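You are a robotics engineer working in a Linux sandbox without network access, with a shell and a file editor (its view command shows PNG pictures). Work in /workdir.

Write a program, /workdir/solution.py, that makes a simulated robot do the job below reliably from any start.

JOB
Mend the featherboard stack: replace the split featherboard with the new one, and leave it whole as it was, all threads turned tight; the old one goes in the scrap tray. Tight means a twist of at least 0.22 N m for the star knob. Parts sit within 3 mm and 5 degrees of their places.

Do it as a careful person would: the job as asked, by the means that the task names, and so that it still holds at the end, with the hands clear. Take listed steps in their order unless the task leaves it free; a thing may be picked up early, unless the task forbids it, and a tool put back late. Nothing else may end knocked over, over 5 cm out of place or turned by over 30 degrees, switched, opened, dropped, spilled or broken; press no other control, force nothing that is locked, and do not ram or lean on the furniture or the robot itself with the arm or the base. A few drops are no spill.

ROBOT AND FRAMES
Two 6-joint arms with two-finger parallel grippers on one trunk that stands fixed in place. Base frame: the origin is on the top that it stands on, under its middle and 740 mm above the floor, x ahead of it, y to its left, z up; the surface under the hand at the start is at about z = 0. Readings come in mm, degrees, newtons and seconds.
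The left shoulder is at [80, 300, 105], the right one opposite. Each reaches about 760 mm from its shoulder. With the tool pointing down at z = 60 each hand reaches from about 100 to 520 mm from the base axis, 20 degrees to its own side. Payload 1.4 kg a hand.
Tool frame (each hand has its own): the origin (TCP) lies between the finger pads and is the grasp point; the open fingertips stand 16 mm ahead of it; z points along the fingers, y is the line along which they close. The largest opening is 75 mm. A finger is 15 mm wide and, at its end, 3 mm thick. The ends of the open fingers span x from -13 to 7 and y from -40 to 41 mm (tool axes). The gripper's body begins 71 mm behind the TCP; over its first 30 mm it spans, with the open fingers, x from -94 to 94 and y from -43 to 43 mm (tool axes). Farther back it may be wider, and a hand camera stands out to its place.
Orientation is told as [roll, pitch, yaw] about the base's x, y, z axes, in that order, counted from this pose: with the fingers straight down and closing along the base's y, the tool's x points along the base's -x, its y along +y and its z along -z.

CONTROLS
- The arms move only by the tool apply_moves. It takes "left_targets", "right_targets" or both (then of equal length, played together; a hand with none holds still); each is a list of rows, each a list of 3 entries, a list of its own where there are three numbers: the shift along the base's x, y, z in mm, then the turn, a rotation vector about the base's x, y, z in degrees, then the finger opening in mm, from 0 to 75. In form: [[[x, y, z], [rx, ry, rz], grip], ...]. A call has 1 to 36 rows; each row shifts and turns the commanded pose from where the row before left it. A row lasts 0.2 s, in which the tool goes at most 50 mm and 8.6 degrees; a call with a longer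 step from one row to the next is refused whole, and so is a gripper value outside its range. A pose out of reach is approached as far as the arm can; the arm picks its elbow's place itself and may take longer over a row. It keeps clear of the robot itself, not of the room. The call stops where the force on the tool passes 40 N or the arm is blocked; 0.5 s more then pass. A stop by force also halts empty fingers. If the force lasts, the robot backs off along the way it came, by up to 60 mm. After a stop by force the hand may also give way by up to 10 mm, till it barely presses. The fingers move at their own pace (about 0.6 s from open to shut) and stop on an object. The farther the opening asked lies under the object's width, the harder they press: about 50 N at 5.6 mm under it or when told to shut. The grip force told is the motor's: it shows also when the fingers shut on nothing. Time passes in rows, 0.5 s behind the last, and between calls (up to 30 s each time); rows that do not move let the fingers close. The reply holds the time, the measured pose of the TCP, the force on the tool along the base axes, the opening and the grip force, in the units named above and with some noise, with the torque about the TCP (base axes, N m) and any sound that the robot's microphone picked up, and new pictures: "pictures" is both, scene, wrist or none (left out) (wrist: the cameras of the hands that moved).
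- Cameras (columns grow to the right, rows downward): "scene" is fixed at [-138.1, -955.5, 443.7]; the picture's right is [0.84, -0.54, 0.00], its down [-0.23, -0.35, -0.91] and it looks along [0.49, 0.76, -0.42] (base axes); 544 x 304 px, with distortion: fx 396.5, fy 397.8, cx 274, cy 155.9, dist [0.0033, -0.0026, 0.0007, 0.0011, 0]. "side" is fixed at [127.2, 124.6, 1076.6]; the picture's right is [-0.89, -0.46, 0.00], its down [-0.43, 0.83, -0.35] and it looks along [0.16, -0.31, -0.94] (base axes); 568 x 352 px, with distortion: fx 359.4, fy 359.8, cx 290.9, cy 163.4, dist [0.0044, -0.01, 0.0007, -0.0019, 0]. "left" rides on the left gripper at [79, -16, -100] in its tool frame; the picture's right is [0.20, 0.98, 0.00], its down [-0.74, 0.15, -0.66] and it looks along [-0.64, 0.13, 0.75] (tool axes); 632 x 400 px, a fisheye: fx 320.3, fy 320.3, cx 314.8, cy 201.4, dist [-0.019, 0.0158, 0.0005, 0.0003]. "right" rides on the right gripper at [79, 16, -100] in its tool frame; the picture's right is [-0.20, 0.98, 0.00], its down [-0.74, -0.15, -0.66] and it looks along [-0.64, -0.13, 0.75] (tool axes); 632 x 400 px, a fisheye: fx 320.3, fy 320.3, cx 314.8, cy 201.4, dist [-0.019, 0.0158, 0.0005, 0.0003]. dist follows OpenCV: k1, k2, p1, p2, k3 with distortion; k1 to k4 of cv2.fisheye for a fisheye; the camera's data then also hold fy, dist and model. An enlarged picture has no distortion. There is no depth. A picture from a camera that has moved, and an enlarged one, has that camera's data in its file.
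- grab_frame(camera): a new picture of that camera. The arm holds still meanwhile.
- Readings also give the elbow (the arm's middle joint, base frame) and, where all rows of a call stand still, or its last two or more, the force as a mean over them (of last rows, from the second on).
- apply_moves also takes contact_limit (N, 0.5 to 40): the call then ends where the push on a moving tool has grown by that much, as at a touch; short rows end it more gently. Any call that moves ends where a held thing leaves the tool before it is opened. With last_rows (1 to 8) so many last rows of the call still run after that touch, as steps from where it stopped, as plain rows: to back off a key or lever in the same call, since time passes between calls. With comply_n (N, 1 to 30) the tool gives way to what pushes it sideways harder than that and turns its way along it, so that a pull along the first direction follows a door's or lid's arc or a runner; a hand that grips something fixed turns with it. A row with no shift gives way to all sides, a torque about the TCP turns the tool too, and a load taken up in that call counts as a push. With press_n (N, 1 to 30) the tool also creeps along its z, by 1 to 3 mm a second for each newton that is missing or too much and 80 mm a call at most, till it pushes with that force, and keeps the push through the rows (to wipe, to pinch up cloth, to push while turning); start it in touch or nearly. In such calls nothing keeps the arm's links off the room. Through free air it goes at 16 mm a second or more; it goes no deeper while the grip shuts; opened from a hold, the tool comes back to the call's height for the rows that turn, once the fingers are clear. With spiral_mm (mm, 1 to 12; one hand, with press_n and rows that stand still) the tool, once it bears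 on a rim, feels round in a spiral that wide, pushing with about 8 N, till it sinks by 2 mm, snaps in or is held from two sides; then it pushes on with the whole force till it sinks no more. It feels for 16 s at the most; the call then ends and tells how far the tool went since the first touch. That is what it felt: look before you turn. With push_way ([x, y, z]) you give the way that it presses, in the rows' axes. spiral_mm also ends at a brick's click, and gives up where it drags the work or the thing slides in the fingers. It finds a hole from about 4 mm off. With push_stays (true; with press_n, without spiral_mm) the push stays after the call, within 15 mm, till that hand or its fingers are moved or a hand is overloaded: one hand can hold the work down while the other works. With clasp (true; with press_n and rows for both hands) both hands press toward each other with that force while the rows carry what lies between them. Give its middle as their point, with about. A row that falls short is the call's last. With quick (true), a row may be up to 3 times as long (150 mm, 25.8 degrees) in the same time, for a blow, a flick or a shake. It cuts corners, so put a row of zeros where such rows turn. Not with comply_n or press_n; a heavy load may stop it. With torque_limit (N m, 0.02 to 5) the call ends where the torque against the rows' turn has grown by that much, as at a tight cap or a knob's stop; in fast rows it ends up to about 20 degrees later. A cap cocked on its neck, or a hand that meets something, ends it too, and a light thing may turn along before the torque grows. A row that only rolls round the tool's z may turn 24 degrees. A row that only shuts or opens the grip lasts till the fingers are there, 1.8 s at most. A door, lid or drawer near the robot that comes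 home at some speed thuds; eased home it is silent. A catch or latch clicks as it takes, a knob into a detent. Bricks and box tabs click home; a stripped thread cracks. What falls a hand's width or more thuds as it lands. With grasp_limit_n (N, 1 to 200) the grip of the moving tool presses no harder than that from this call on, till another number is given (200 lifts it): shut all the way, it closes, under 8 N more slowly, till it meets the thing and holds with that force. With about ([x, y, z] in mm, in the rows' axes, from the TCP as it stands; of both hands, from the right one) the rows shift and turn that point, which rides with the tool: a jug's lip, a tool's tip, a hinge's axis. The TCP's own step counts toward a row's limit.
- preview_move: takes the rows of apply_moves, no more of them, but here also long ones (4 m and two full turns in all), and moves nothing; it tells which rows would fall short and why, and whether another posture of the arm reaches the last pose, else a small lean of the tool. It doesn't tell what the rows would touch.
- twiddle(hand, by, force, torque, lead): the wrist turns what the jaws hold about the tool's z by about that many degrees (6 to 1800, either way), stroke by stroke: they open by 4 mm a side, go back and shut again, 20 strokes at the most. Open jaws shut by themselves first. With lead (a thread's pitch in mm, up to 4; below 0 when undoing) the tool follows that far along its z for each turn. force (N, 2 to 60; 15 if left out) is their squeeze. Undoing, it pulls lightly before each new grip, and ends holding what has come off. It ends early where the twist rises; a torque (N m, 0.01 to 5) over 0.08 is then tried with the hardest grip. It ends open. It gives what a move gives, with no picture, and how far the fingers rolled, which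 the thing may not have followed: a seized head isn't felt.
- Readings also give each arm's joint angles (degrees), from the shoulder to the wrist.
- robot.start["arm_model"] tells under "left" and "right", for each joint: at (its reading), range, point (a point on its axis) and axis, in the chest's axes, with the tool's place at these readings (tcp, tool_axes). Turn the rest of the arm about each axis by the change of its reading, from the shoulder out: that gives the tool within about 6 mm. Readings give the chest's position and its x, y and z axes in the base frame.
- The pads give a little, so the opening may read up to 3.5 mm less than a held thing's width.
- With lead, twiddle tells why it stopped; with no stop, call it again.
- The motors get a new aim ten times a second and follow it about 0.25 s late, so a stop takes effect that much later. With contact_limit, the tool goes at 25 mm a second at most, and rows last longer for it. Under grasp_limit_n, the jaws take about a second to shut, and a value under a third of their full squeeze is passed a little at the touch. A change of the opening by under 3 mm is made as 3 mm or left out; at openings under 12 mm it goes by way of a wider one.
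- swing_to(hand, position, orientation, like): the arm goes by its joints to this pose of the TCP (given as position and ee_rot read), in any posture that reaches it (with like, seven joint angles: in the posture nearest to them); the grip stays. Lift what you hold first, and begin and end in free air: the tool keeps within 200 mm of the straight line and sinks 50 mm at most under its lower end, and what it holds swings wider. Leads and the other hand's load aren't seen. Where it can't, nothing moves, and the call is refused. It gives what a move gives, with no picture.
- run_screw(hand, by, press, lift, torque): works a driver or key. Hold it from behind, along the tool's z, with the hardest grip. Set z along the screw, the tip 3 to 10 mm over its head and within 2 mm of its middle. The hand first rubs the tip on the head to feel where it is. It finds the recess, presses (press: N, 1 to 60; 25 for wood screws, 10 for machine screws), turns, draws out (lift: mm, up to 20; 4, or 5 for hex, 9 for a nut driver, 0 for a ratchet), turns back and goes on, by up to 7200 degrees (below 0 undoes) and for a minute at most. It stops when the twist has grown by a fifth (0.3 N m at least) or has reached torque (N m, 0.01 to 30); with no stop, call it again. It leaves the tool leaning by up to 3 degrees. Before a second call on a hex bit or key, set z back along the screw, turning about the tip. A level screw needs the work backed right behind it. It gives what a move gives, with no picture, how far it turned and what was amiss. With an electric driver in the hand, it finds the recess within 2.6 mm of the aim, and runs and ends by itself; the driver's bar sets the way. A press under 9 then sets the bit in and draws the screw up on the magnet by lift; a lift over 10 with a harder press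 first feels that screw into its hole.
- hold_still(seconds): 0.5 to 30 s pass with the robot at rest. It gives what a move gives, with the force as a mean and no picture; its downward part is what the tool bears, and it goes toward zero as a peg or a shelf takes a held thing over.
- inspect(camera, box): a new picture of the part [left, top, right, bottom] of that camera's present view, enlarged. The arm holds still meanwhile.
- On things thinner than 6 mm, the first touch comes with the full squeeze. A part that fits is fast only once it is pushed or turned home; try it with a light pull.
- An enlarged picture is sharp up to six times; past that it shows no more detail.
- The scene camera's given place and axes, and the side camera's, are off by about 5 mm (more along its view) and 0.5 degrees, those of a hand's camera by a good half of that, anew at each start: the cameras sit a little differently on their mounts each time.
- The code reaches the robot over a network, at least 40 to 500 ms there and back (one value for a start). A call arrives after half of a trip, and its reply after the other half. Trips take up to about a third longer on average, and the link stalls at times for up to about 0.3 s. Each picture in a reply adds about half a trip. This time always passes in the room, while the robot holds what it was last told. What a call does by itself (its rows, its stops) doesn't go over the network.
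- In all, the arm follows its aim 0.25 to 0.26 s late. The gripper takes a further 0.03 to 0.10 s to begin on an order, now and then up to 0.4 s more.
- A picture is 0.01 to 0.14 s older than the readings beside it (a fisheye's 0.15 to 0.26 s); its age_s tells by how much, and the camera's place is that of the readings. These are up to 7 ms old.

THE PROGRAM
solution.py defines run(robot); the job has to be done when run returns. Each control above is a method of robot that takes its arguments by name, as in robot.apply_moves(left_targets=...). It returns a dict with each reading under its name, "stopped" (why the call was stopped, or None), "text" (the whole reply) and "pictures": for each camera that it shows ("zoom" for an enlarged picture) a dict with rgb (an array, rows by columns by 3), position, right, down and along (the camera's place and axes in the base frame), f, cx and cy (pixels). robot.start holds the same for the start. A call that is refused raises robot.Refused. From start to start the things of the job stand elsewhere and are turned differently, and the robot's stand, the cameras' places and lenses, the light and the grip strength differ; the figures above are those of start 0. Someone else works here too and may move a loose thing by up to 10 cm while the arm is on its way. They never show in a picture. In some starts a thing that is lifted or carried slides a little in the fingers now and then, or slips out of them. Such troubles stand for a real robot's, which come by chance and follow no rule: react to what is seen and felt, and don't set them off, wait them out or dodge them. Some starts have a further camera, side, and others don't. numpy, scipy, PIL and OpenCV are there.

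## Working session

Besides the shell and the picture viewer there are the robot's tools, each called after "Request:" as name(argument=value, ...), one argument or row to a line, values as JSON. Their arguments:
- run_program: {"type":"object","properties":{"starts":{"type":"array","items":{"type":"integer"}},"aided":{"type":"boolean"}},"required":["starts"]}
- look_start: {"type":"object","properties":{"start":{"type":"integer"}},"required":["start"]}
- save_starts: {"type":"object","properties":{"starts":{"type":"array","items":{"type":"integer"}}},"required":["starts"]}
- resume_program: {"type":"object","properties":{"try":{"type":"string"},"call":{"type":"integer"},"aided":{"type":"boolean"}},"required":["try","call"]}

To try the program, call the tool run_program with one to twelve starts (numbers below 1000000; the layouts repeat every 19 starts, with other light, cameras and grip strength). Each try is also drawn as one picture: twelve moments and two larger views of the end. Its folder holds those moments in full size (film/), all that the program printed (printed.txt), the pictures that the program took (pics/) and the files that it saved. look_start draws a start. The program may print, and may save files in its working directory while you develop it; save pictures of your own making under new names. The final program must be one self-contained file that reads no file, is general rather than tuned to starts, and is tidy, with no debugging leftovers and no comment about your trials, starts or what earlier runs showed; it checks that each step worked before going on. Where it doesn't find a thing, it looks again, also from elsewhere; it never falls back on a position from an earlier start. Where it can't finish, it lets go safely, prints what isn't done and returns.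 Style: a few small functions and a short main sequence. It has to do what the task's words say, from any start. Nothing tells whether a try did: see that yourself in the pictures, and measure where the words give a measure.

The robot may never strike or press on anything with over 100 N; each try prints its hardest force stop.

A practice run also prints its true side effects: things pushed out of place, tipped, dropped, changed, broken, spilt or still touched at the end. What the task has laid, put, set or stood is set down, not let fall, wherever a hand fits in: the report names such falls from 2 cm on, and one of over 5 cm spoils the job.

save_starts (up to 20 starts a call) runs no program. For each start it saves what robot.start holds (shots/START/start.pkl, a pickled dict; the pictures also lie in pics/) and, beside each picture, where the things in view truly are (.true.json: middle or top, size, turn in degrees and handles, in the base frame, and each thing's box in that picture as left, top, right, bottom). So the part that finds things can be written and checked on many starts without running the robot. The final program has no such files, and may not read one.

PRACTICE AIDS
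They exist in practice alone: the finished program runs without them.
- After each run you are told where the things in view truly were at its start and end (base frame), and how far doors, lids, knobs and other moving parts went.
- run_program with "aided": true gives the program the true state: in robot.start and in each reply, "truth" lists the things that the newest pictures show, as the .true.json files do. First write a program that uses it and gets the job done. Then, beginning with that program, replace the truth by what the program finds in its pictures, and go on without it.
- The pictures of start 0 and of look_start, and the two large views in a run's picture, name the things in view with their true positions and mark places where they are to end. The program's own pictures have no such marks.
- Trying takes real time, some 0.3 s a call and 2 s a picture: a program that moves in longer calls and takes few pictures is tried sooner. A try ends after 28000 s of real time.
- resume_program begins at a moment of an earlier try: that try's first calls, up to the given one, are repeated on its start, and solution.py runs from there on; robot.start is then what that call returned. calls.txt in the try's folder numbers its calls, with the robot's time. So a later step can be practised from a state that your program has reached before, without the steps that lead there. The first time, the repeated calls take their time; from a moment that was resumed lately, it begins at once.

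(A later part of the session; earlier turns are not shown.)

```bash
cd /workdir && cat src/b_find.py
```

```text
# ---------------------------------------------------------------- the things of the job

Grasp = namedtuple('Grasp', 'T width opening cost')
UPRIGHT = np.array([0, 0, 1.0])
MOST_LEAN = 57
FEET = 118  # how far ahead the robot's feet and its mast take up the table


class Part(Thing):
    """A thing that is handled: its seat on the stack, and the ways in which the jaws can take it.

    The jaws close along one of its axes in closings.  The usual grasp comes from straight above and ends with
    the fingertips so far over its underside.  It is stood upright by way of its first few rests, the stages."""

    def __init__(self, name, solids, seat, tips, closings, stages, heart=None, slack=SEATED, **looks):
        super().__init__(name, solids, pose(seat), slack, **looks)
        self.seat = self.home = pose(seat)
        self.stages, self.heart = self.rests[:stages], self.middle if heart is None else np.array(heart)
        self.closings = [side * np.array(closing, float) for closing in closings for side in (1, -1)]
        self.usual = self.straight(-UPRIGHT, tips)
        self.width = self.usual[0].width

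    def straight(self, approach, height):
        return [grasp for closing in self.closings if closing[2] == 0
                for grasp in self.grasps(closing, approach, self.heart * (1, 1, 0) + height * UPRIGHT, 0)]

    def grasps(self, closing, approach, tips, cost):
        T = pose(tips - TIP * approach, axes=np.c_[np.cross(closing, approach), closing, approach])
        width = round(np.ptp(self.corners @ closing))
        return [Grasp(T, width, min(width + 18, OPEN), cost), Grasp(T, width, width + 9, cost + 8)]

    def all_grasps(self):
        """Grasps from all round each closing axis, at several depths and places along the part."""
        for closing in self.closings:
            first, depths = (-UPRIGHT, (8, 5, 2, -1)) if closing[2] == 0 else (np.array([1, 0, 0]), (0, -10, -18))
            for approach in [turn(angle * closing) @ first for angle in range(0, 360, 15)]:
                for along, depth in product((0, -18, 18, -35, 35) if self.high[1] > 50 else (0,), depths):
                    tips = self.heart + (0, along, 0) + depth * approach
                    pads = tips - 3 * approach
                    if ((self.low < pads) & (pads < self.high)).all() and ((tips - self.corners) @ approach).max() < 68:
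                        yield from self.grasps(closing, approach, tips, abs(along) / 3 + 3 * min(max(5 - depth, 0), 8))


class Board(Part):
    """A featherboard; one that is to be scrapped may as well be carried upside down."""

    def __init__(self, name, colour, height, scrap=False):
        ups = [(0, 0, 1), (0, 0, -1), (0, -1, 0)] if scrap else [(0, 0, 1), (0, -1, 0), (0, 0, -1)]
        super().__init__(name, board_shape(colour), (0, 0, height), 2.3, [(1, 0, 0), (0, 0, 1)], 3,
                         ups=ups + [(0, 1, 0), (1, 0, 0), (-1, 0, 0)])
        if scrap:
            self.usual += self.straight(UPRIGHT, 14 - 2.3)

    def texture(self, shot):
        """The stripes in the picture must run the way that the feathers do."""
        T = inv(shot.arm.camera()) @ self.place()
        spots = np.array(list(product(range(16, 35, 3), range(-40, 41), [14 * (inv(T)[2, 3] > 7)])))
        spots = spots[visible(shot, carry(self.place(), spots))]
        a, b, c, d = shot.view.sample(np.array([shot.view.project(carry(T, spots + (x, y, 0)))
                                                for x in (-0.6, 0.6) for y in (-0.42, 0.42)]))
        along, across = np.abs(a - d).sum(), np.abs(b - c).sum()
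        return (across - along) / (across + along + 500)


def strip(name, size, colour, height, tips):
    return Part(name, strip_shape(*size, colour), (0, 0, height), tips, [(1, 0, 0)], 1,
                ups=[(0, 0, 1), (1, 0, 0), (0, 1, 0)], twins=[(0, 0, 0), *180 * np.eye(3)])


class Knob(Part):
    """A star knob, with its seat on the stud at y."""

    def __init__(self, y):
        super().__init__('star knob', knob_shape(), (0, y, 60), 6.5, circle(1, 12)[:6], 4, (0, 0, 20), THREADED,
                         ups=[turn((0, tilt, 0)) @ UPRIGHT for tilt in (0, 57, 105, 180, 90)],
                         twins=[(0, 0, yaw) for yaw in range(0, 360, 60)])


class Bench:
    """Both arms and all that is known to stand on the table."""

    def __init__(self, robot):
        self.worker, self.helper = Arm(robot, 'right'), Arm(robot, 'left')
        self.station = Thing('station', station_shape(), np.eye(4))
        self.tray = Thing('scrap tray', tray_shape())
        self.split = Board('split featherboard', 'old', 6, scrap=True)
        self.new = Board('new featherboard', 'wood', 6)
        self.spacer = strip('spacer', (36, 116, 18), 'blue', 20, 3)
        self.red = Board('red featherboard', 'red', 38)
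        self.bar = strip('clamp bar', (24, 112, 8), 'metal', 52, 1.5)
        self.knobs = [Knob(y) for y in STUDS]
        self.new.T = None
        self.parts = [self.split, self.new, self.spacer, self.red, self.bar, *self.knobs]
        self.things = [self.station, self.tray, *self.parts]

    def arms(self):
        return [arm for arm in (self.helper, self.worker) if arm.awake]

    def standing(self, but=None):
        return [thing for thing in self.things if thing.T is not None and thing.holder is None and thing is not but]

    def held(self, arm):
        return [thing for thing in self.things if thing.holder is arm]

    def look(self, arm, box=CLOSE_UP, subject=None):
        """Take a picture, correct the arm and the things that it shows, and keep it as a shot of the subject."""
        view = arm.picture(box)
        things = self.standing() + self.held(arm)
        before, doubt = [thing.T for thing in things], arm.doubt
        for _ in range(3):
            arm.doubt = doubt
            fit([Shot(arm, view, [arm.hand()])], things)
            if subject not in things or subject.match > 0.72 or not (subject.loose() or subject.holder):
                break
        for thing, T in zip(things, before):
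            if not thing.seen():
                thing.T = T
            if thing.edges >= 30:
                thing.missed = thing.match < 0.42
        return Shot(copy(arm), view, [thing.frozen() for thing in things + [arm.hand()] if thing is not subject])


# ---------------------------------------------------------------- ways and places

def bodies(things):
    return [carry(thing.T, solid.corners) for thing in things for solid in thing.solids]


class Relief:
    """The heights of convex bodies over the table, with their outlines widened by a margin."""

    CORNER, SIZE = np.array([-400, -700]), np.array([700, 1600])

    def __init__(self, bodies, margin=0):
        self.heights = np.zeros(self.SIZE[::-1], np.float32)
        for corners in sorted(bodies, key=lambda corners: corners[:, 2].max()):
            outline, top = cv2.convexHull(self.cells(corners)), float(corners[:, 2].max())
            if top > 1:
                cv2.fillConvexPoly(self.heights, outline, top)
                cv2.polylines(self.heights, [outline], True, top, max(2 * margin, 1))

    def cells(self, points):
        return np.clip(np.rint(points[..., :2] - self.CORNER), 0, self.SIZE - 1).astype(np.int32)

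    def above(self, points):
        """How high each point lies over what is under it."""
        cells = self.cells(points)
        return points[..., 2] - self.heights[cells[..., 1], cells[..., 0]]


def aloft(bench, arm, way):
    """For each of these hand poses, the least height at which the hand and its load pass over all other things."""
    ground = Relief(bodies(bench.standing()), 20)
    points = np.vstack([hand_points(round(max(arm.width, arm.grip)))] + [carry(t.T, t.points) for t in bench.held(arm)])
    return [T[2, 3] + 11 - min(ground.above(carry(T, points)).min(), carry(T, points)[:, 2].min() - 32) for T in way]


def travel(bench, arm, *targets):
    """Bring the hand through the targets, on a way as low as the things in between allow; it turns far only upright."""
    stops = [arm.spelt(T) for T in (arm.pose(arm.aim), *targets)]
    if abs(stops[-1][3] - stops[0][3]) > 45:
        stops = [stops[0], *[stop * (1, 1, 1, 1, 0, 0) for stop in stops], stops[-1]]
    way = [hand_pose(c[:3], *c[3:]) for a, b in zip(stops, stops[1:])
           for c in np.linspace(a, b, int(max(norm((b - a)[:2]) / 24, np.abs(b - a)[3:].sum() / 7.5) + 0.7), endpoint=False)]
    way = [arm.pose(arm.aim), *way[1:], targets[-1]]
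    heights = np.maximum(maximum_filter1d(aloft(bench, arm, way), 3), min(stops[0][2], stops[-1][2]))
    arm.go(*[at_height(T, z) for T, z in zip(way, heights)], targets[-1])


def route(part, A, B):
    """The poses by which a part goes from A to B; a long one leaves and enters the stack on the side away from the fence."""
    if isinstance(part, Knob) or (apart(A, part.seat) < 20) == (apart(B, part.seat) < 20):
        return [A, B]
    return [A, pose((-part.high[0] - 22, 0, 0)) @ min(A, B, key=lambda T: apart(T, part.seat)), B]


def bring(bench, arm, part, T):
    travel(bench, arm, *[P @ inv(part.T) for P in route(part, part.place(), T)[1:]])


def reach(arm, H):
    """The arm's room for a hand at H and on the way there."""
    return min(arm.room(H), arm.room(backed(H, 42), 9), arm.room(raised(H, 45), 9))


def lean(H):
    """The angle between the fingers and straight down."""
    return 180 - tilt_of(H)


def strain(H):
    return (lean(H) / 9) ** 2


def suits(rest, G, opening, spare=0):
    """Tell whether a hand that holds a part at G can set it down at this rest."""
    return lean(rest @ G) < MOST_LEAN + 2 * spare and carry(rest @ G, hand_points(opening))[:, 2].min() > 0.5 - spare


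def grasps_toward(part, rest):
    """The grasps in which the part can be set down at this rest."""
    return [g._replace(cost=g.cost + strain(rest @ g.T)) for g in part.all_grasps() if suits(rest, g.T, g.opening)]


def usual_at(part, T):
    return [grasp for grasp in part.usual if lean(T @ grasp.T) < 15]


def headroom(ground, H, opening):
    """How far over the ground the hand stays on its way to H and back."""
    return min(ground.above(carry(backed(H, by), hand_points(opening))).min() for by in (0, 20, 42))


def best_grasp(bench, arm, part, grasps):
    """Of these grasps the one that is most upright, easiest on the joints and clearest of other things; or None."""
    grounds = [Relief(bodies(bench.standing(part)), margin) for margin in (1, 3, 5, 8)]
    best, least = None, np.inf
    for cost, grasp in sorted(((g.cost + strain(part.T @ g.T), g) for g in grasps), key=lambda entry: entry[0]):
        H = part.T @ grasp.T
        if cost < least and lean(H) < MOST_LEAN:
            tight = sum(headroom(ground, H, grasp.opening) < 0.5 for ground in grounds)
            room = reach(arm, H) if tight < len(grounds) and cost + 12 * tight < least else 0
            cost += 12 * tight + max(15 - room, 0)
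            if room > 2 and cost < least:
                best, least = grasp, cost
    return best


def lanes(part, T):
    """The stretches of table over which the part is carried between the stack and a pose."""
    prints = [carry(pose(P[:3, 3] * (1, 1, 0), yaw_of(P)), part.corners) for P in route(part, part.seat, T)]
    return [np.vstack(pair) for pair in zip(prints, prints[1:])]


def free_place(bench, arm, part, G, stage, near, barred=()):
    """The nearest pose at which the arm can put down the part, held at G, for the working arm to go on with it."""
    rest, others, arms = part.stages[stage], bodies(bench.standing(part)), (arm, bench.worker)
    ground = Relief(others + [block(-25, FENCE, -90, 90, 0, 9, 'table').corners], 26)
    ways, close = Relief(barred, 8), Relief(others, 6)
    onward = usual_at(part, rest) or sorted((g for g in grasps_toward(part, part.stages[stage - 1]) if suits(rest, g.T, g.opening)),
                                            key=lambda g: g.cost + strain(rest @ g.T))[:8]
    spots = np.array(list(product(range(-200, 61, 10), range(-400, 401, 10), [0])))
    spots = spots[(ground.above(spots) > -1) & (ways.above(spots) > -1) & (carry(inv(arm.base), spots)[:, 0] > 185)
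                  & np.all([norm(spots[:, :2] - a.foot(), axis=1) < 400 for a in arms], axis=0)]
    yaws, feet, unreachable = np.arange(0, 360, 30), [a.foot() for a in arms], set()
    turns = np.abs(wrap(yaws + hand_angles(rest @ G)[0] - hand_angles(part.place() @ G)[0]))
    for k in np.argsort(norm(spots[:, :2] - near[:2, 3], axis=1)[:, None] + turns / 2, axis=None):
        spot, yaw = spots[k // len(yaws)], yaws[k % len(yaws)]
        posture = tuple((np.hypot(x, y) // 25, (np.degrees(np.arctan2(y, x)) - yaw) // 20) for x, y in spot[:2] - feet)
        T = pose(spot, yaw) @ rest
        if (posture not in unreachable and min(relief.above(carry(T, part.points)).min() for relief in (ground, ways)) > -1
                and headroom(close, T @ G, min(part.width + 18, OPEN)) > -4):
            clear = [g for g in onward if headroom(close, T @ g.T, g.opening) > 0.5]
            if clear and reach(arm, T @ G) > 6 and any(reach(bench.worker, T @ g.T) > 6 for g in clear):
                return T
            unreachable.update([posture] if clear else [])
    return None


def plan_parking(bench, parts):
    """Give each of these parts of the stack a place on the table, such that none will be carried over another."""
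    barred, places = lanes(bench.split, bench.tray.T) + lanes(bench.new, bench.new.T), [part.T for part in parts]
    for part in parts:
        grasp = max(part.usual, key=lambda g: bench.worker.room(part.seat @ g.T))
        home = free_place(bench, bench.worker, part, grasp.T, 0, part.seat, barred)
        if home is not None:
            part.T = part.home = home
            barred += lanes(part, home)
    for part, T in zip(parts, places):
        part.T = T


def vantage(arm, bearing, radius, height=135):
    """A hand pose from which to look down; the bearing counts from straight ahead toward the other arm."""
    yaw = yaw_of(arm.base) + (bearing if arm.side == 'right' else -bearing)
    return hand_pose(carry(pose((*arm.foot(), height), yaw), (radius, 0, 0)), yaw)


def vantages(arm):
    return [vantage(arm, bearing, radius) for bearing in (10, -15, 35, -40, 55) for radius in (270, 170, 350)]


def viewpoints(bench, arm, points, height):
    """Two hand poses at about a height, turned well apart, from which the camera sees the most of these points."""
    def worth(H):
        hand = Thing('hand', arm.hand().solids, H)
        shown = visible(Shot(arm, arm.lens, bench.standing() + [hand]), points, H @ arm.mount).mean()
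        return shown - abs(arm.spelt(H)[3] - arm.spelt(arm.pose())[3]) / 1000

    middle, height = pose(points.mean(0)), np.clip(height, 100, 145)
    bearing, radius = arm.bearing(middle), np.clip(norm(middle[:2, 3] - arm.foot()), 165, 600 - 2 * height)
    spots = carry(pose((*arm.foot(), height), bearing), np.r_[circle(0, 1), circle(30, 4)] + (radius, 0, 0))
    poses = [hand_pose(spot, bearing + yaw) for spot in spots for yaw in range(-105, 106, 35)]
    poses = sorted((H for H in poses if arm.room(H) > 2), key=worth, reverse=True)
    return poses[:1] + [H for H in poses if abs(wrap(yaw_of(H) - yaw_of(poses[0]))) > 60][:1]


# ---------------------------------------------------------------- finding things

def visible(shot, points, camera=None):
    """Which of these points the shot shows, or would show with the camera at another pose."""
    back = inv(shot.arm.camera() if camera is None else camera)
    P = carry(back, points)
    free = shot.view.shows(P)
    scene = [(solid, back @ thing.place()) for thing in shot.screens for solid in thing.solids]
    free[free] = cast(scene, unit(P[free]))[0] > norm(P[free], axis=1) - 3
    return free


def tint(colours):
    """Colours on a scale on which light and shade count for little."""
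    logs = np.log(np.asarray(colours, np.float32) + 15)
    return logs - 0.7 * logs.mean(-1, keepdims=True)


def blurred(image, *widths):
    return sum(cv2.GaussianBlur(image, (0, 0), width) * width for width in widths)


class Clues:
    """What each pixel of a fisheye picture says for a thing: its colour, and edges that nothing known explains."""

    def __init__(self, shot, thing, limit=FENCE + 20):
        arm, view, screens = shot
        self.view, self.camera, self.thing = view, arm.camera(), thing
        self.points, self.normals = skin(thing.corners, 100)
        image = cv2.resize(view.image, None, fx=0.5, fy=0.5, interpolation=cv2.INTER_AREA)
        self.shape = image.shape[:2]
        rays = view.rays(np.indices(self.shape)[::-1].reshape(2, -1).T * 2 + 0.5)
        scene = [(solid, inv(self.camera) @ other.place()) for other in screens for solid in other.solids]
        self.depth, hit, _ = cast(scene, rays)
        self.rays = rays @ self.camera[:3, :3].T
        spots = carry(self.camera, rays * np.minimum(self.depth, self.camera[2, 3] / np.maximum(-self.rays[:, 2], 0.01))[:, None])
        hand = np.array([solid.colour == 'finger' for solid, _ in scene] + [False])[hit].reshape(self.shape)
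        near = (view.shows(100 * rays) & (self.rays[:, 2] < -0.5) & ~maximum_filter(hand, 5).ravel()
                & (spots[:, 0] < limit) & (carry(inv(arm.base), spots)[:, 0] > FEET))
        bare = near & (hit < 0)

        colours = tint(image).reshape(-1, 3)
        plain = bare & (self.rays[:, 2] < -0.7) & (norm(colours - tint(COLOURS['table']), axis=1) < 0.5)
        if plain.any():
            colours += tint(COLOURS['table']) - np.median(colours[plain], axis=0)
        known = tint([COLOURS[solid.colour] for solid, _ in scene] + [COLOURS['table']])[hit]
        step = tint(COLOURS[thing.colour]) - known
        size = norm(step, axis=1) + 1e-6
        share = ((colours - known) * step).sum(1) / size ** 2
        astray = norm(colours - known - share[:, None] * step, axis=1) / size
        sheen = 0.25 * (thing.colour == 'metal') * (hit >= 0)  # gloss makes any surface look a little like metal
        fill = np.clip(3 * (share - astray - sheen) - 1, -1, 1) * np.clip(size / 0.3, 0, 1) ** 2 * np.where(astray > 0.7, 0.4, 1)
        self.fill = blurred((fill * near).reshape(self.shape), 1).ravel()
        self.seeds = self.fill > 0.3
        self.grain = None
        if thing.colour == 'metal':  # bright metal has the table's colour
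            self.grain = grain(image, (bare | self.seeds).reshape(self.shape)).ravel()
            self.seeds |= np.abs(self.grain) > 0.6

    def cells(self, pixels):
        return np.ravel_multi_index(np.rint(pixels / 2 - 0.25).astype(int).T[::-1], self.shape, mode='clip')

    def score(self, R, t):
        """For poses given as rotations and shifts: about the share of the thing's outline that the picture bears out."""
        R, t = R.transpose(0, 2, 1) @ self.camera[:3, :3], (t[:, None] - self.camera[:3, 3]) @ self.camera[:3, :3]
        P = (self.points @ R + t).reshape(-1, 3)
        k = self.cells(self.view.project(P))
        area = np.abs(((self.normals @ R).reshape(-1, 3) * unit(P)).sum(1))
        score = 2 * (self.fill[k] * area * (norm(P, axis=1) < self.depth[k] + 6)).reshape(len(R), -1).mean(1)
        if self.grain is not None:
            solid = self.thing.solids[0]
            a, b = (self.view.project((points[::3] @ R + t).reshape(-1, 3)) for points in (solid.points, solid.points + solid.ways))
            score += (self.grain[self.cells(a)] * (unit(b - a) @ (1, -1j)) ** 2).real.reshape(len(R), -1).mean(1)
        return score

    def climb(self, score, rest=None, ground=None):
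        """Poses that score well, the best first: at a given rest, or tumbled anyhow onto the ground."""
        def dropped(R, t):
            if ground:
                t[:, 2] -= ground.above(np.r_[self.points, self.thing.corners[::3]] @ R.transpose(0, 2, 1) + t[:, None]).min(1)
            return R, t

        if self.seeds.sum() < 20:
            return []
        count, kept, brood, axes = (8000, 80, 20, (1, 1, 1)) if ground else (3000, 40, 12, (0, 0, 1))
        R = Rotation.from_quat(RANDOM.normal(size=(count, 4)) * (*axes, 1)).as_matrix() @ (np.eye(3) if ground else rest[:3, :3])
        offset = np.einsum('nij,nj->ni', R, RANDOM.choice(self.points, count))
        level = -(self.points @ R[:, 2].T).min(0) if ground else rest[2, 3]
        k = RANDOM.choice(np.flatnonzero(self.seeds), count)
        distance = np.minimum((level + offset[:, 2] - self.camera[2, 3]) / self.rays[k, 2], self.depth[k] if ground else np.inf)
        R, t = dropped(R, self.camera[:3, 3] + self.rays[k] * distance[:, None] - offset)
        best = np.argsort(-score(R, t))[:kept]
        for spread in np.geomspace(12, 1, 10):
            steps = RANDOM.normal(size=(kept * brood, 2, 3)) * [(1, 1, 0), axes] * spread
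            steps[::brood] = 0
            R, t = R[best].repeat(brood, 0), t[best].repeat(brood, 0)
            turned = Rotation.from_rotvec(1.3 * steps[:, 1], degrees=True).as_matrix() @ R
            R, t = dropped(turned, t + steps[:, 0] + (R - turned) @ self.thing.middle)
            scores = score(R, t)
            best = scores.reshape(kept, brood).argmax(1) + np.arange(kept) * brood
        return [(scores[k], pose(t[k], axes=R[k])) for k in best[np.argsort(-scores[best])] if scores[k] > 0.12]


def grain(image, free):
    """The sharp edges in the free part of a picture, as complex numbers with twice the angle of their direction."""
    light = np.log(image.mean(2) + 15)
    light -= cv2.GaussianBlur(light, (0, 0), 2)
    way = cv2.Scharr(light, -1, 0, 1) / 32 - 1j * cv2.Scharr(light, -1, 1, 0) / 32
    way = way ** 2 / (np.abs(way) ** 2 + max(5 * np.median(np.abs(way[free])), 0.012) ** 2)
    way *= cv2.erode(free.astype(np.uint8), np.ones((7, 7)))
    return (blurred(way.real, 1, 3) + 1j * blurred(way.imag, 1, 3)) / 2


def twin_near(thing, T, near):
    """Of the poses in which the thing looks as it does at T, the one that is most upright and least turned from near."""
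    return max((T @ twin for twin in thing.twins), key=lambda T: 3 * T[2, 2] + (T[:3, :3] * near[:3, :3]).sum())


def distinct(thing, guesses, count):
    """The first few of these poses that differ from one another."""
    kept = []
    for score, T in guesses:
        if len(kept) < count and all(np.abs(gap(T @ twin, other)).max() > 20 for _, other in kept for twin in thing.twins):
            kept.append((score, T))
    return kept


def guesses(bench, shots, thing):
    """Poses at which the shots may show a loose thing, each with its slack; the likeliest first."""
    def score(R, t):
        return sum(c.score(R, t) for c in clues) / len(clues)

    clues = [Clues(shot, thing) for shot in shots]
    richest = max(clues, key=lambda c: c.seeds.sum())
    found = [(*guess, ABOUT_LEVEL) for rest in thing.rests for guess in distinct(thing, richest.climb(score, rest), 2)]
    if thing in bench.parts:
        ground = Relief([corners for corners in bodies(bench.standing(thing)) if np.ptp(corners[:, 0]) > 10])
        found += [(*guess, ASKEW) for guess in distinct(thing, richest.climb(score, ground=ground), 5)]
    found = sorted((guess for guess in found if guess[1][0, 3] < FENCE), key=lambda guess: -guess[0])
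    return [(T, slack) for score, T, slack in found if score > 0.5 * found[0][0]]


def come_to_rest(bench, thing):
    """Lay a loose thing flat if it nearly lies so; else tell how much it speaks against its pose that it should fall."""
    others = bodies(bench.standing(thing))
    ground, points = Relief(others), carry(thing.T, thing.points)
    rest, T = max(product(thing.rests, thing.T @ np.array(thing.twins)), key=lambda pair: pair[0][2, :3] @ pair[1][2, :3])
    lean = np.degrees(np.cross(T[:3, :3] @ rest[2, :3], UPRIGHT))
    flat = at_height(nudge(np.r_[0, 0, 0, lean], thing.centre()) @ T, rest[2, 3])
    if norm(carry(flat - T, thing.corners), axis=1).max() < 5 and ground.above(carry(flat, thing.points)).min() > -1.5:
        thing.lay(flat, LYING)
        return 0
    thing.lay(thing.T, ABOUT_LEVEL)
    beside = Relief(others, 3).above(points)
    sunk_or_floating = thing.bottom() < -4 or ground.above(points).min() > 3
    unpropped = np.maximum(beside, beside - points[:, 2] + 4).min() > 3
    return 0.05 + 0.15 * sunk_or_floating + 0.15 * unpropped


def identify(bench, shots, thing, tries):
    """Fit the thing to the shots from each of these poses and slacks; keep the best fit if it is a sure one."""
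    best, most = (0.0, 0, thing.T, thing.slack), 0.52
    for thing.T, thing.slack in tries:
        for _ in range(2):
            trial = [shot._replace(arm=copy(shot.arm)) for shot in shots]
            fit(trial, [thing])
        thing.match += 0.25 * np.mean([thing.texture(shot) for shot in trial])
        if thing.match > 0.6 and thing.edges > min(thing.size / 2, 60):
            whole = thing.holder or any(visible(shot, carry(thing.T, thing.corners)).mean() > 0.6 for shot in trial)
            merit = thing.match - (come_to_rest(bench, thing) if thing.loose() else 0)
            if whole and merit > most:
                best, most = (thing.match, thing.edges, thing.T, thing.slack), merit
    thing.match, thing.edges, thing.T, thing.slack = best
    return thing.seen()


def look_for(bench, arm, thing, places, tries):
    """Take shots from these places, and identify the thing in them; give the likeliest poses even if none is sure."""
    shots, thing.T = [], None
    for place in places:
        travel(bench, arm, place)
        shots.append(bench.look(arm, None))
    tries = tries + guesses(bench, shots, thing)
    if identify(bench, shots, thing, tries) and thing in bench.parts:
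        turned = [thing.T @ nudge(np.r_[0, 0, 0, half_turn], thing.middle) for half_turn in 180 * np.eye(3)]
        identify(bench, shots, thing, [(thing.T, thing.slack)] + [(T, ASKEW) for T in turned])
    return tries if thing.T is None else [(thing.T, ASKEW)]


def search(bench, arm, thing, near):
    """Look for a thing from one place after another, first round a pose, and from two sides at what may be it."""
    thing.lay(None, LYING)
    around = at_height(near, 15)[:3, 3] + circle(60, 12)
    for place in viewpoints(bench, arm, around, 140) + sorted(vantages(arm), key=lambda place: apart(place, near)):
        for T, slack in look_for(bench, arm, thing, [place], [])[:1]:
            thing.T, corners = None, carry(T, thing.corners)
            closer = viewpoints(bench, arm, corners, max(corners[:, 2].max() + 65, 0.7 * thing.size))
            look_for(bench, arm, thing, closer or [place], [(T, slack)])
            if thing.T is not None:
                thing.T = twin_near(thing, thing.T, near)
                return True
    return False


def find(bench, thing, near):
    """Find a thing that lies loose, with the other arm if the working arm does not see it."""
    if search(bench, bench.worker, thing, near):
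        return
    call_helper(bench)
    found = search(bench, bench.helper, thing, near)
    retire(bench, bench.helper)
    if not found:
        raise Trouble(f'the {thing.name} is nowhere to be seen')


def retire(bench, arm):
    travel(bench, arm, vantage(arm, -5, 200))


def wake(arm):
    """Raise the hand and learn how its camera sits, with the bare table behind the fingers."""
    arm.awake = True
    arm.go(at_height(arm.pose(), 132))
    for bearing in (0, 30, -30):
        arm.go(vantage(arm, bearing, 130, 128))
        if arm.find_mount():
            return
    raise Trouble(f'the {arm.side} camera does not show the fingers')


def call_helper(bench):
    retire(bench, bench.worker)
    if not bench.helper.awake:
        bench.helper.base = bench.worker.base
        wake(bench.helper)


def lock_on(bench, arm):
    """Tie the arm to the station's frame, if its camera shows the stack from where it is."""
    view, read, doubt = arm.picture(None), arm.camera(), arm.doubt
    marks = [Thing(t.name, t.solids, t.T) for t in (bench.station, bench.split, bench.spacer, bench.red, bench.bar)]

    def matches():
        arm.error = np.zeros(9)
        for _ in range(3):
            arm.doubt = doubt
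            fit([Shot(arm, view, [arm.hand(), *bench.knobs])], marks)
        return sum(t.match * t.edges for t in marks) > 0.6 * max(sum(t.edges for t in marks), 400)

    def score(R, t):
        return sum(c.score(R, t + R @ (c.thing.seat - bench.red.seat)[:3, 3]) for c in clues)

    clues = [Clues(Shot(arm, view, [arm.hand()]), part, np.inf) for part in (bench.red, bench.spacer, *bench.knobs)]
    for c in clues:
        c.fill = np.clip(c.fill, -0.15, 0.3 if c.thing in bench.knobs else 1)  # the parts hide one another
    for _, T in distinct(bench.red, clues[0].climb(score, bench.red.seat), 8):
        arm.base = bench.red.seat @ inv(T)
        if matches():
            base = arm.camera() @ inv(read)
            arm.base = pose((*base[:2, 3], 0), yaw_of(base))
            if matches():
                arm.doubt = 4 * arm.doubt
                return True
    arm.base, arm.error, arm.doubt = np.eye(4), np.zeros(9), doubt
    return False


def survey(bench):
    """Find the stack, learn the arm's errors on it, and find the tray and the new featherboard."""
    arm = bench.worker
    wake(arm)
    for place in vantages(arm):
        arm.go(place)
        if lock_on(bench, arm):
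            break
    else:
        raise Trouble('the stack is nowhere to be seen')
    for side in (-1, 1):
        travel(bench, arm, hand_pose((0, 45 * side, 125), 60 * side))
        bench.look(arm, None)
        bench.look(arm)
    find(bench, bench.tray, vantage(arm, -30, 350))
    find(bench, bench.new, vantage(arm, 45, 330))
```

```bash
cd /workdir && cat src/c_job.py
```

```text
# ---------------------------------------------------------------- handling

SLIDING = np.array([1, 1, 2, 1.5, 1, 0.7])  # the slack of a part anywhere on the studs


def expect(bench, arm, thing):
    bench.look(arm, subject=thing)
    if thing.missed:
        raise Trouble(f'the {thing.name} is not where it should be')


def holds(arm):
    return arm.grip == 0 and arm.width > 3


def expect_grip(arm, part):
    if not -7 < arm.width - part.width < 4:
        raise Trouble(f'the jaws missed the {part.name}')


def hold(arm, part, grasps):
    """Note the part as held in the nearest of these grasps; the jaws have centred it and squared it up."""
    T, spins = inv(arm.pose()) @ part.T, isinstance(part, Knob)
    ideal = min((inv(grasp.T) for grasp in grasps), key=lambda ideal: norm(gap(T, ideal)[3:]))
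    part.T = nudge(gap(T, ideal) * (1, 0, 1, 0, 1, spins), ideal[:3, 3]) @ ideal
    slanting = abs(ideal[2, 2]) < 0.99
    part.slack, part.holder = HELD + (slanting, 0, 2 * slanting, 0, slanting, 4 * spins), arm


def watch(bench, arm, part):
    """Look with a part in the hand, and find it anew between the fingers if it has slid."""
    if not holds(arm):
        raise Trouble(f'the {part.name} slipped out')
    before, slack = part.T, part.slack
    shot = bench.look(arm, subject=part)
    if not part.seen() or norm(gap(part.T, before)[:3]) > 1.5:
        turns = [(0, 0, 0), (0, 8, 0), (0, -8, 0)] + [(0, 0, 20), (0, 0, -20)] * isinstance(part, Knob)
        identify(bench, [shot], part, [(nudge(np.r_[0, 0, 0, a], carry(before, part.heart)) @ before, ASKEW) for a in turns])
        part.slack = slack


def let_go(arm, part, T, slack):
    """Ease off, open the jaws and draw back from the part."""
    here = arm.pose()
    part.lay(T, slack)
    arm.play(arm.rows([here], 6) + arm.rest() + arm.rest(part.width + 16))
    arm.go(backed(here, 35), speed=12)


def lift(bench, arm, part):
    """Raise the gripped part straight up till it is clear of all round it; square it first if it is cocked on the studs."""
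    start, square = arm.pose(), at_height(part.seat, part.place()[2, 3])
    if np.abs(gap(part.place(), square)[[0, 1, 5]]).max() < 4 and 3 < tilt_of(part.place()) < 15:
        start = square @ inv(part.T)
    top = at_height(start, max(start[2, 3], *aloft(bench, arm, [start])))
    arm.play(arm.rows([start, top], 8) + arm.rest())
    if top[2, 3] - arm.pose()[2, 3] > 14 and holds(arm):
        let_go(arm, part, part.place(), ABOUT_LEVEL)
        raise Trouble(f'the {part.name} is caught on something')
    watch(bench, arm, part)


def pick(bench, arm, part, grasp):
    """Close in on the part step by step, looking each time; then take it and lift it."""
    part.width = grasp.width
    arm.rest(grasp.opening)
    travel(bench, arm, backed(part.T @ grasp.T, 42))
    for distance in (24, 8):
        expect(bench, arm, part)
        arm.settle(backed(part.T @ grasp.T, distance), 1.0, 4)
    expect(bench, arm, part)
    arm.play(arm.rows([part.T @ grasp.T], 4) + arm.rest() + arm.rest(0))
    expect_grip(arm, part)
    hold(arm, part, [grasp])
    lift(bench, arm, part)


def set_down(bench, arm, part, T):
    """Lower the held part toward a pose till it bears, let go of it and see how it lies."""
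    watch(bench, arm, part)
    arm.go(raised(T, 16) @ inv(part.T), speed=10)
    arm.play(arm.rows([raised(T, -5) @ inv(part.T)], 4) + arm.rest())
    if not holds(arm):
        raise Trouble(f'the {part.name} slipped out')
    let_go(arm, part, pose(gap(part.place(), T)[:3] * (1, 1, 0)) @ T, LYING)
    bench.look(arm, subject=part)
    if part.missed:
        locate(bench, part, part.T)


def park(bench, arm, part, near=None):
    """Put the held part down on a free spot, as nearly upright as the grasp allows."""
    for stage, rest in enumerate(part.stages):
        if suits(rest, inv(part.T), min(part.width + 16, OPEN), 4):
            T = free_place(bench, arm, part, inv(part.T), stage, part.home if near is None else near)
            if T is not None:
                bring(bench, arm, part, raised(T, 25))
                return set_down(bench, arm, part, T)
    raise Trouble(f'there is no room on the table for the {part.name}')


def scrap(bench, arm, part):
    """Lay the held part in the middle of the tray."""
    def middle():
        rest = min(part.stages, key=lambda rest: lean(rest @ inv(part.T)))
        ways = [bench.tray.T @ pose((0, 0, TRAY_FLOOR), yaw) @ pose((-part.middle[0], 0, 0)) @ rest for yaw in (0, 180)]
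        return max(ways, key=lambda T: min(reach(arm, T @ inv(part.T)), 12) - abs(wrap(yaw_of(T) - yaw_of(part.place()))) / 90)

    bring(bench, arm, part, raised(middle(), 38))
    bench.look(arm, None)
    if not bench.tray.seen():
        find(bench, bench.tray, bench.tray.T)
    bring(bench, arm, part, raised(middle(), 38))
    set_down(bench, arm, part, middle())


def slip_over(bench, arm, part, goal):
    """Bring the held part's holes over the tips of the studs, trying round about where it bears on them."""
    bring(bench, arm, part, at_height(goal, STUD_TOP + 10))
    watch(bench, arm, part)
    for k, offset in enumerate(np.r_[circle(0, 2), circle(1.5, 6), circle(0, 1), circle(3, 10)]):
        over = pose(offset) @ at_height(goal, STUD_TOP)
        arm.go(raised(over, 5) @ inv(part.T), speed=8)
        if k % 2 == 0:
            watch(bench, arm, part)
        arm.settle(raised(over, 3) @ inv(part.T), 0.7, 4)
        arm.push(raised(over, -8) @ inv(part.T), speed=3)
        if not holds(arm):
            raise Trouble(f'the {part.name} slipped out')
        if part.place()[2, 3] < STUD_TOP - 3.5:
            return
    raise Trouble(f'the {part.name} does not go over the studs')


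def on_studs(bench, arm, part, heights, rolls=(0,)):
    """Look whether the part is on the studs at about one of these heights; note if it is on its seat."""
    turns, slack = ([(0, 0, a) for a in (0, 20, -20)], THREADED) if isinstance(part, Knob) else ([(a, 0, 0) for a in rolls], SLIDING)
    tries = [(at_height(part.seat, z) @ pose(axes=turn(a)), slack) for z in heights for a in turns]
    if not identify(bench, [bench.look(arm, subject=part)], part, tries):
        return False
    if slack is SLIDING:
        holes = carry(inv(part.seat) @ part.T, [(0, y, 0) for y in STUDS]) - [(0, y, 0) for y in STUDS]
        part.lay(*((part.seat, SEATED) if np.abs(holes).max() < 2.4 else (part.T, LYING)))
    return True


def stack(bench, arm, part):
    """Lead the held part down the studs, stir it past their shoulders and press it on its seat."""
    slip_over(bench, arm, part, part.seat)
    shoulders = at_height(part.seat, SHOULDER - 6) @ inv(part.T)
    stirred = [pose(offset) @ shoulders for offset in circle(5, 8)]
    arm.push(shoulders, *stirred, stirred[0], shoulders)
    for press in (5, 12):
        arm.push(raised(part.seat, -press) @ inv(part.T))
        if part.place()[2, 3] < part.seat[2, 3] + 2:
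            break
    let_go(arm, part, part.seat, SEATED)
    if not on_studs(bench, arm, part, [part.seat[2, 3]]):
        raise Trouble(f'the {part.name} is not on its seat')


# ---------------------------------------------------------------- the knobs

PITCH = 1.25
TIGHT = 0.55  # N m as read, which leaves a margin for the wrist's own friction


def turn_rows(arm, knob, yaw, rise=0.0, spin=8):
    """Rows that turn the jaws about the knob's stud to a yaw, counted from the arm's bearing."""
    level = knob.T[2, 3] + knob.usual[0].T[2, 3] + rise
    return arm.rows([hand_pose((*knob.seat[:2, 3], level), arm.bearing(knob.seat) + yaw)], 25, spin) + arm.rest()


def grip_knob(arm, knob, yaw):
    arm.play(turn_rows(arm, knob, yaw, spin=16), quick=True)
    arm.learn_aim()
    arm.play(turn_rows(arm, knob, yaw) + arm.rest(0))
    expect_grip(arm, knob)


def hover_over(bench, arm, knob, yaw):
    knob.width = knob.usual[0].width
    arm.rest(knob.width + 18)
    travel(bench, arm, hand_pose(knob.T[:3, 3] + (0, 0, 55), arm.bearing(knob.seat) + yaw))
    bench.look(arm)


def comes_off(arm, knob, yaw):
    """Pull lightly at the gripped knob; if it rises, note it as held."""
    level = arm.pose()[2, 3]
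    arm.play(turn_rows(arm, knob, yaw, 11))
    if arm.pose()[2, 3] < level + 5.5:
        return False
    knob.T = raised(knob.T, arm.pose()[2, 3] - level)
    hold(arm, knob, knob.usual)
    return True


def unscrew(bench, arm, knob):
    """Undo a knob by half turns till a light pull lifts it."""
    hover_over(bench, arm, knob, -90)
    for _ in range(30):
        grip_knob(arm, knob, -90)
        knob.T = at_height(knob.T, min(knob.T[2, 3] + PITCH / 2, STUD_TOP - 6))
        arm.play(turn_rows(arm, knob, 90, spin=16), quick=True)
        if comes_off(arm, knob, 90):
            return lift(bench, arm, knob)
        arm.play(turn_rows(arm, knob, 90) + arm.rest(knob.width + 18))
    raise Trouble('a star knob does not come off')


def tighten(arm, knob):
    """Turn the gripped knob on in small steps, as far as the wrist can; tell whether it has come tight."""
    yaw = wrap(hand_angles(arm.pose())[0] - arm.bearing(knob.seat))
    while arm.twist < TIGHT and yaw > -86:
        yaw -= 4
        arm.play(turn_rows(arm, knob, yaw))
    return arm.twist >= TIGHT


def run_down(bench, arm, knob):
    """Turn the gripped knob on by half turns till it is tight, and see how far down it is."""
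    for stroke in range(30):
        arm.play(turn_rows(arm, knob, 90, -4))
        arm.play(turn_rows(arm, knob, -90, -4), torque_limit=0.2)
        if tighten(arm, knob):
            break
        if stroke == 2 and comes_off(arm, knob, -90):
            raise Trouble('a star knob has not taken its thread')
        knob.T = at_height(knob.T, np.clip(knob.T[2, 3] - PITCH / 2, knob.seat[2, 3], STUD_TOP - 7))
        arm.play(turn_rows(arm, knob, -90) + arm.rest(knob.width + 18))
        grip_knob(arm, knob, 90)
    else:
        raise Trouble('a star knob does not come tight')
    let_go(arm, knob, knob.T, THREADED)
    if not on_studs(bench, arm, knob, [knob.seat[2, 3]]) or knob.T[2, 3] > knob.seat[2, 3] + 4:
        raise Trouble('a star knob is not down on its seat')
    knob.slack = SEATED


def screw_on(bench, arm, knob):
    """Set the held knob on its stud and run it down."""
    goal = knob.seat @ pose(yaw=arm.bearing(knob.seat) + 90 - hand_angles(inv(knob.T))[0])
    slip_over(bench, arm, knob, goal)
    knob.lay(at_height(goal, arm.pose()[2, 3] - knob.usual[0].T[2, 3]), THREADED)
    run_down(bench, arm, knob)


def retighten(bench, arm, knob):
    try:
        hover_over(bench, arm, knob, 90)
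        grip_knob(arm, knob, 90)
        run_down(bench, arm, knob)
    except Trouble:
        knob.lay(None, LYING)
        move(bench, knob, screw_on, seated)


# ---------------------------------------------------------------- parts that lie badly

def park_and_check(bench, arm, part, near):
    """Park a part that may topple, and see from two sides how it lies, unless it stands too tall to be looked down on."""
    park(bench, arm, part, near)
    if part.centre()[2] < 40 and arm is bench.worker:
        locate(bench, part, part.T)


def regrasp(bench, arm, part):
    """Take the part in any way that there is, and put it down more upright or more in the open."""
    near = part.T
    for stage, rest in enumerate(part.stages):
        grasp = best_grasp(bench, arm, part, grasps_toward(part, rest))
        if grasp and free_place(bench, arm, part, grasp.T, stage, near) is not None:
            pick(bench, arm, part, grasp)
            park_and_check(bench, arm, part, near)
            return True
    return False


def drag_step(bench, arm, part, H):
    """The shift that takes the part, under a hand at H, into the open; one that stands on edge is toppled face up."""
    def worth(step):
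        rubbing = max((ground.above(moved + share * step) < -1.5).mean() for share in np.linspace(0.1, 1, 10))
        cramped = (around.above(points + step) < -1).mean()
        off_reach = max(abs(norm((H[:3, 3] + step)[:2] - arm.foot()) - 280) - 60, 0)
        toppling = -unit(step) @ part.T[:3, 2] * (not isinstance(part, Knob))
        return toppling - 30 * rubbing - 3 * cramped - off_reach / 40 - norm(step) / 200 + RANDOM.normal(0, 0.1)

    ground, around = (Relief(bodies(bench.standing(part)), margin) for margin in (0, 30))
    points = carry(part.T, part.points)
    moved = np.r_[points, carry(H, hand_points(0))[::8]]
    steps = sorted(np.vstack([circle(length, 24) for length in (30, 60, 100, 150)]), key=worth, reverse=True)
    return next((pose(step) for step in steps if arm.room(pose(step) @ H) > 2), np.eye(4))


def drag(bench, arm, part):
    """Press the shut fingertips on the part and draw it along."""
    top = pose(carry(part.T, part.heart) + 200 * UPRIGHT, axes=DOWN)
    top = top @ pose(cast([(solid, inv(top) @ part.T) for solid in part.solids], UPRIGHT[None])[0] * UPRIGHT)
    hands = [raised(backed(hand_pose(top[:3, 3], yaw, pitch, roll), TIP), 2) for yaw in range(0, 360, 20)
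             for pitch, roll in [(0, 0), *circle(28, 8)[:, :2], *circle(54, 8)[:, :2]]]
    touch = best_grasp(bench, arm, part, [Grasp(inv(part.T) @ H, 0, 0, 0) for H in hands])
    if touch is None:
        raise Trouble(f'the {part.name} is out of reach')
    arm.rest(0)
    travel(bench, arm, raised(part.T @ touch.T, 25))
    expect(bench, arm, part)
    arm.settle(raised(part.T @ touch.T, 6), 1.5, 3)
    step, H = drag_step(bench, arm, part, part.T @ touch.T), raised(part.T @ touch.T, -10)
    arm.play(arm.rows([H, step @ H, step @ raised(H, 40)], 6) + arm.rest() + arm.rest(40))
    locate(bench, part, step @ part.T)


def hand_over(bench, part):
    """Have the other arm bring the part nearer."""
    helper, near = bench.helper, part.T
    call_helper(bench)
    if not search(bench, helper, part, near):
        raise Trouble(f'the {helper.side} arm does not see the {part.name}')
    if not regrasp(bench, helper, part):
        drag(bench, helper, part)
    retire(bench, helper)
    find(bench, part, part.T)


def take(bench, part):
    """Get the part into the working hand in a usual grasp: off its thread, or from however it lies."""
    arm = bench.worker
    if part.slack is THREADED:
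        return unscrew(bench, arm, part)
    for _ in range(5):
        grasp = best_grasp(bench, arm, part, usual_at(part, part.T))
        if grasp:
            return pick(bench, arm, part, grasp)
        if norm(part.T[:2, 3] - arm.foot()) > 400 and carry(inv(arm.base), part.T[:3, 3])[1] > -60:
            hand_over(bench, part)
        elif not regrasp(bench, arm, part):
            drag(bench, arm, part)
    raise Trouble(f'the {part.name} cannot be taken up')


def locate(bench, part, near):
    """Find a part that may have gone astray, and then any other that was seen to be off its place."""
    arm = bench.worker
    part.lay(None, LYING)
    if bench.helper.awake:
        retire(bench, bench.helper)
    if apart(near, part.seat) < 40:
        travel(bench, arm, hand_pose((*part.seat[:2, 3], 125), arm.bearing(part.seat) + 70))
        on_studs(bench, arm, part, np.arange(part.seat[2, 3], STUD_TOP + 4, 7), (0, 6, -6))
    if part.T is None:
        find(bench, part, near)
    for other in bench.parts:
        if other.missed and other.loose():
            find(bench, other, other.T)


def back_off(arm):
    """Open the jaws a little and draw the hand out of whatever it has got into."""
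    here = arm.pose()
    arm.play(arm.rows([here]) + arm.rest(max(arm.width + 10, 30)))
    if here[2, 3] < 120:
        arm.play(arm.rows([backed(here, 25)], 8) + arm.rest())
        arm.go(at_height(arm.pose(), max(arm.pose()[2, 3], 110)), speed=12)


def recover(bench, part, near):
    """After a mishap, put down what is still held, or else get the hands clear and find out where the part is."""
    arm = part.holder
    if arm and holds(arm):
        lift(bench, arm, part)
        return park_and_check(bench, arm, part, part.home)
    part.lay(None, LYING)
    for arm in bench.arms():
        back_off(arm)
    locate(bench, part, near)


# ---------------------------------------------------------------- the job

def aside(bench, part):
    clear = Relief(bodies(bench.standing(part)), 16).above(carry(part.T, part.points)).min() > -1
    return part.slack is LYING and part.bottom() < 4 and clear


def scrapped(bench, part):
    return (np.abs(carry(inv(bench.tray.T) @ part.T, part.corners)) < (60, 98, 25)).all()


def seated(bench, part):
    return part.slack is SEATED


def move(bench, part, deliver, done):
    """Take a part and deliver it, starting over from where it is after each mishap."""
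    near, lost = part.seat, part.T is None
    for _ in range(12):
        try:
            if lost:
                recover(bench, part, near)
            if not done(bench, part):
                near = part.T
                take(bench, part)
                deliver(bench, bench.worker, part)
            if done(bench, part):
                return
            lost = False
        except Trouble as trouble:
            print(f'Trying again: {trouble}.')
            near, lost = near if part.T is None else part.place(), True
    raise Trouble(f'the {part.name} could not be put in its place')


def take_apart(bench, parts):
    """Undo the knobs and lay them and these parts on the table, from the top down."""
    for knob in bench.knobs:
        knob.slack = THREADED
    for part in bench.knobs + parts[::-1]:
        move(bench, part, park, aside)
        checkpoint(bench, part.name)


def build_up(bench, parts):
    """Stack these parts and tighten both knobs; tell whether the stack is as low as it was."""
    for part in parts:
        move(bench, part, stack, seated)
        checkpoint(bench, part.name)
    for knob in bench.knobs:
        move(bench, knob, screw_on, seated)
        checkpoint(bench, 'knob')
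    retighten(bench, bench.worker, bench.knobs[0])
    return all(knob.T[2, 3] < knob.seat[2, 3] + 1.3 for knob in bench.knobs)


def mend(bench):
    upper = [bench.spacer, bench.red, bench.bar]
    survey(bench)
    plan_parking(bench, upper + bench.knobs[::-1])
    checkpoint(bench, 'survey')
    take_apart(bench, upper)
    move(bench, bench.split, scrap, scrapped)
    checkpoint(bench, 'apart')
    if not build_up(bench, [bench.new] + upper):
        take_apart(bench, upper)
        if not build_up(bench, upper):
            raise Trouble('the knobs are tight, but stand higher than before')


def clear_hands(bench):
    """Set down whatever is still held, right where it is, and move the hands away."""
    for arm in bench.arms():
        for part in bench.held(arm):
            drop = Relief(bodies(bench.standing())).above(carry(part.place(), part.points)).min()
            arm.play(arm.rows([raised(arm.pose(), -drop - 3)], 4) + arm.rest())
            part.lay(part.place(), ABOUT_LEVEL)
        with suppress(Trouble):
            back_off(arm)
            retire(bench, arm)


def run(robot):
    bench = Bench(robot)
    try:
        mend(bench)
        print('The stack is mended and the split featherboard is in the scrap tray.')
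    except Trouble as trouble:
        print(f'Not done: {trouble}.')
        for part in bench.parts:
            if part.T is None or not (scrapped if part is bench.split and bench.tray.T is not None else seated)(bench, part):
                print(f'The {part.name} is not in its place.')
    clear_hands(bench)
```

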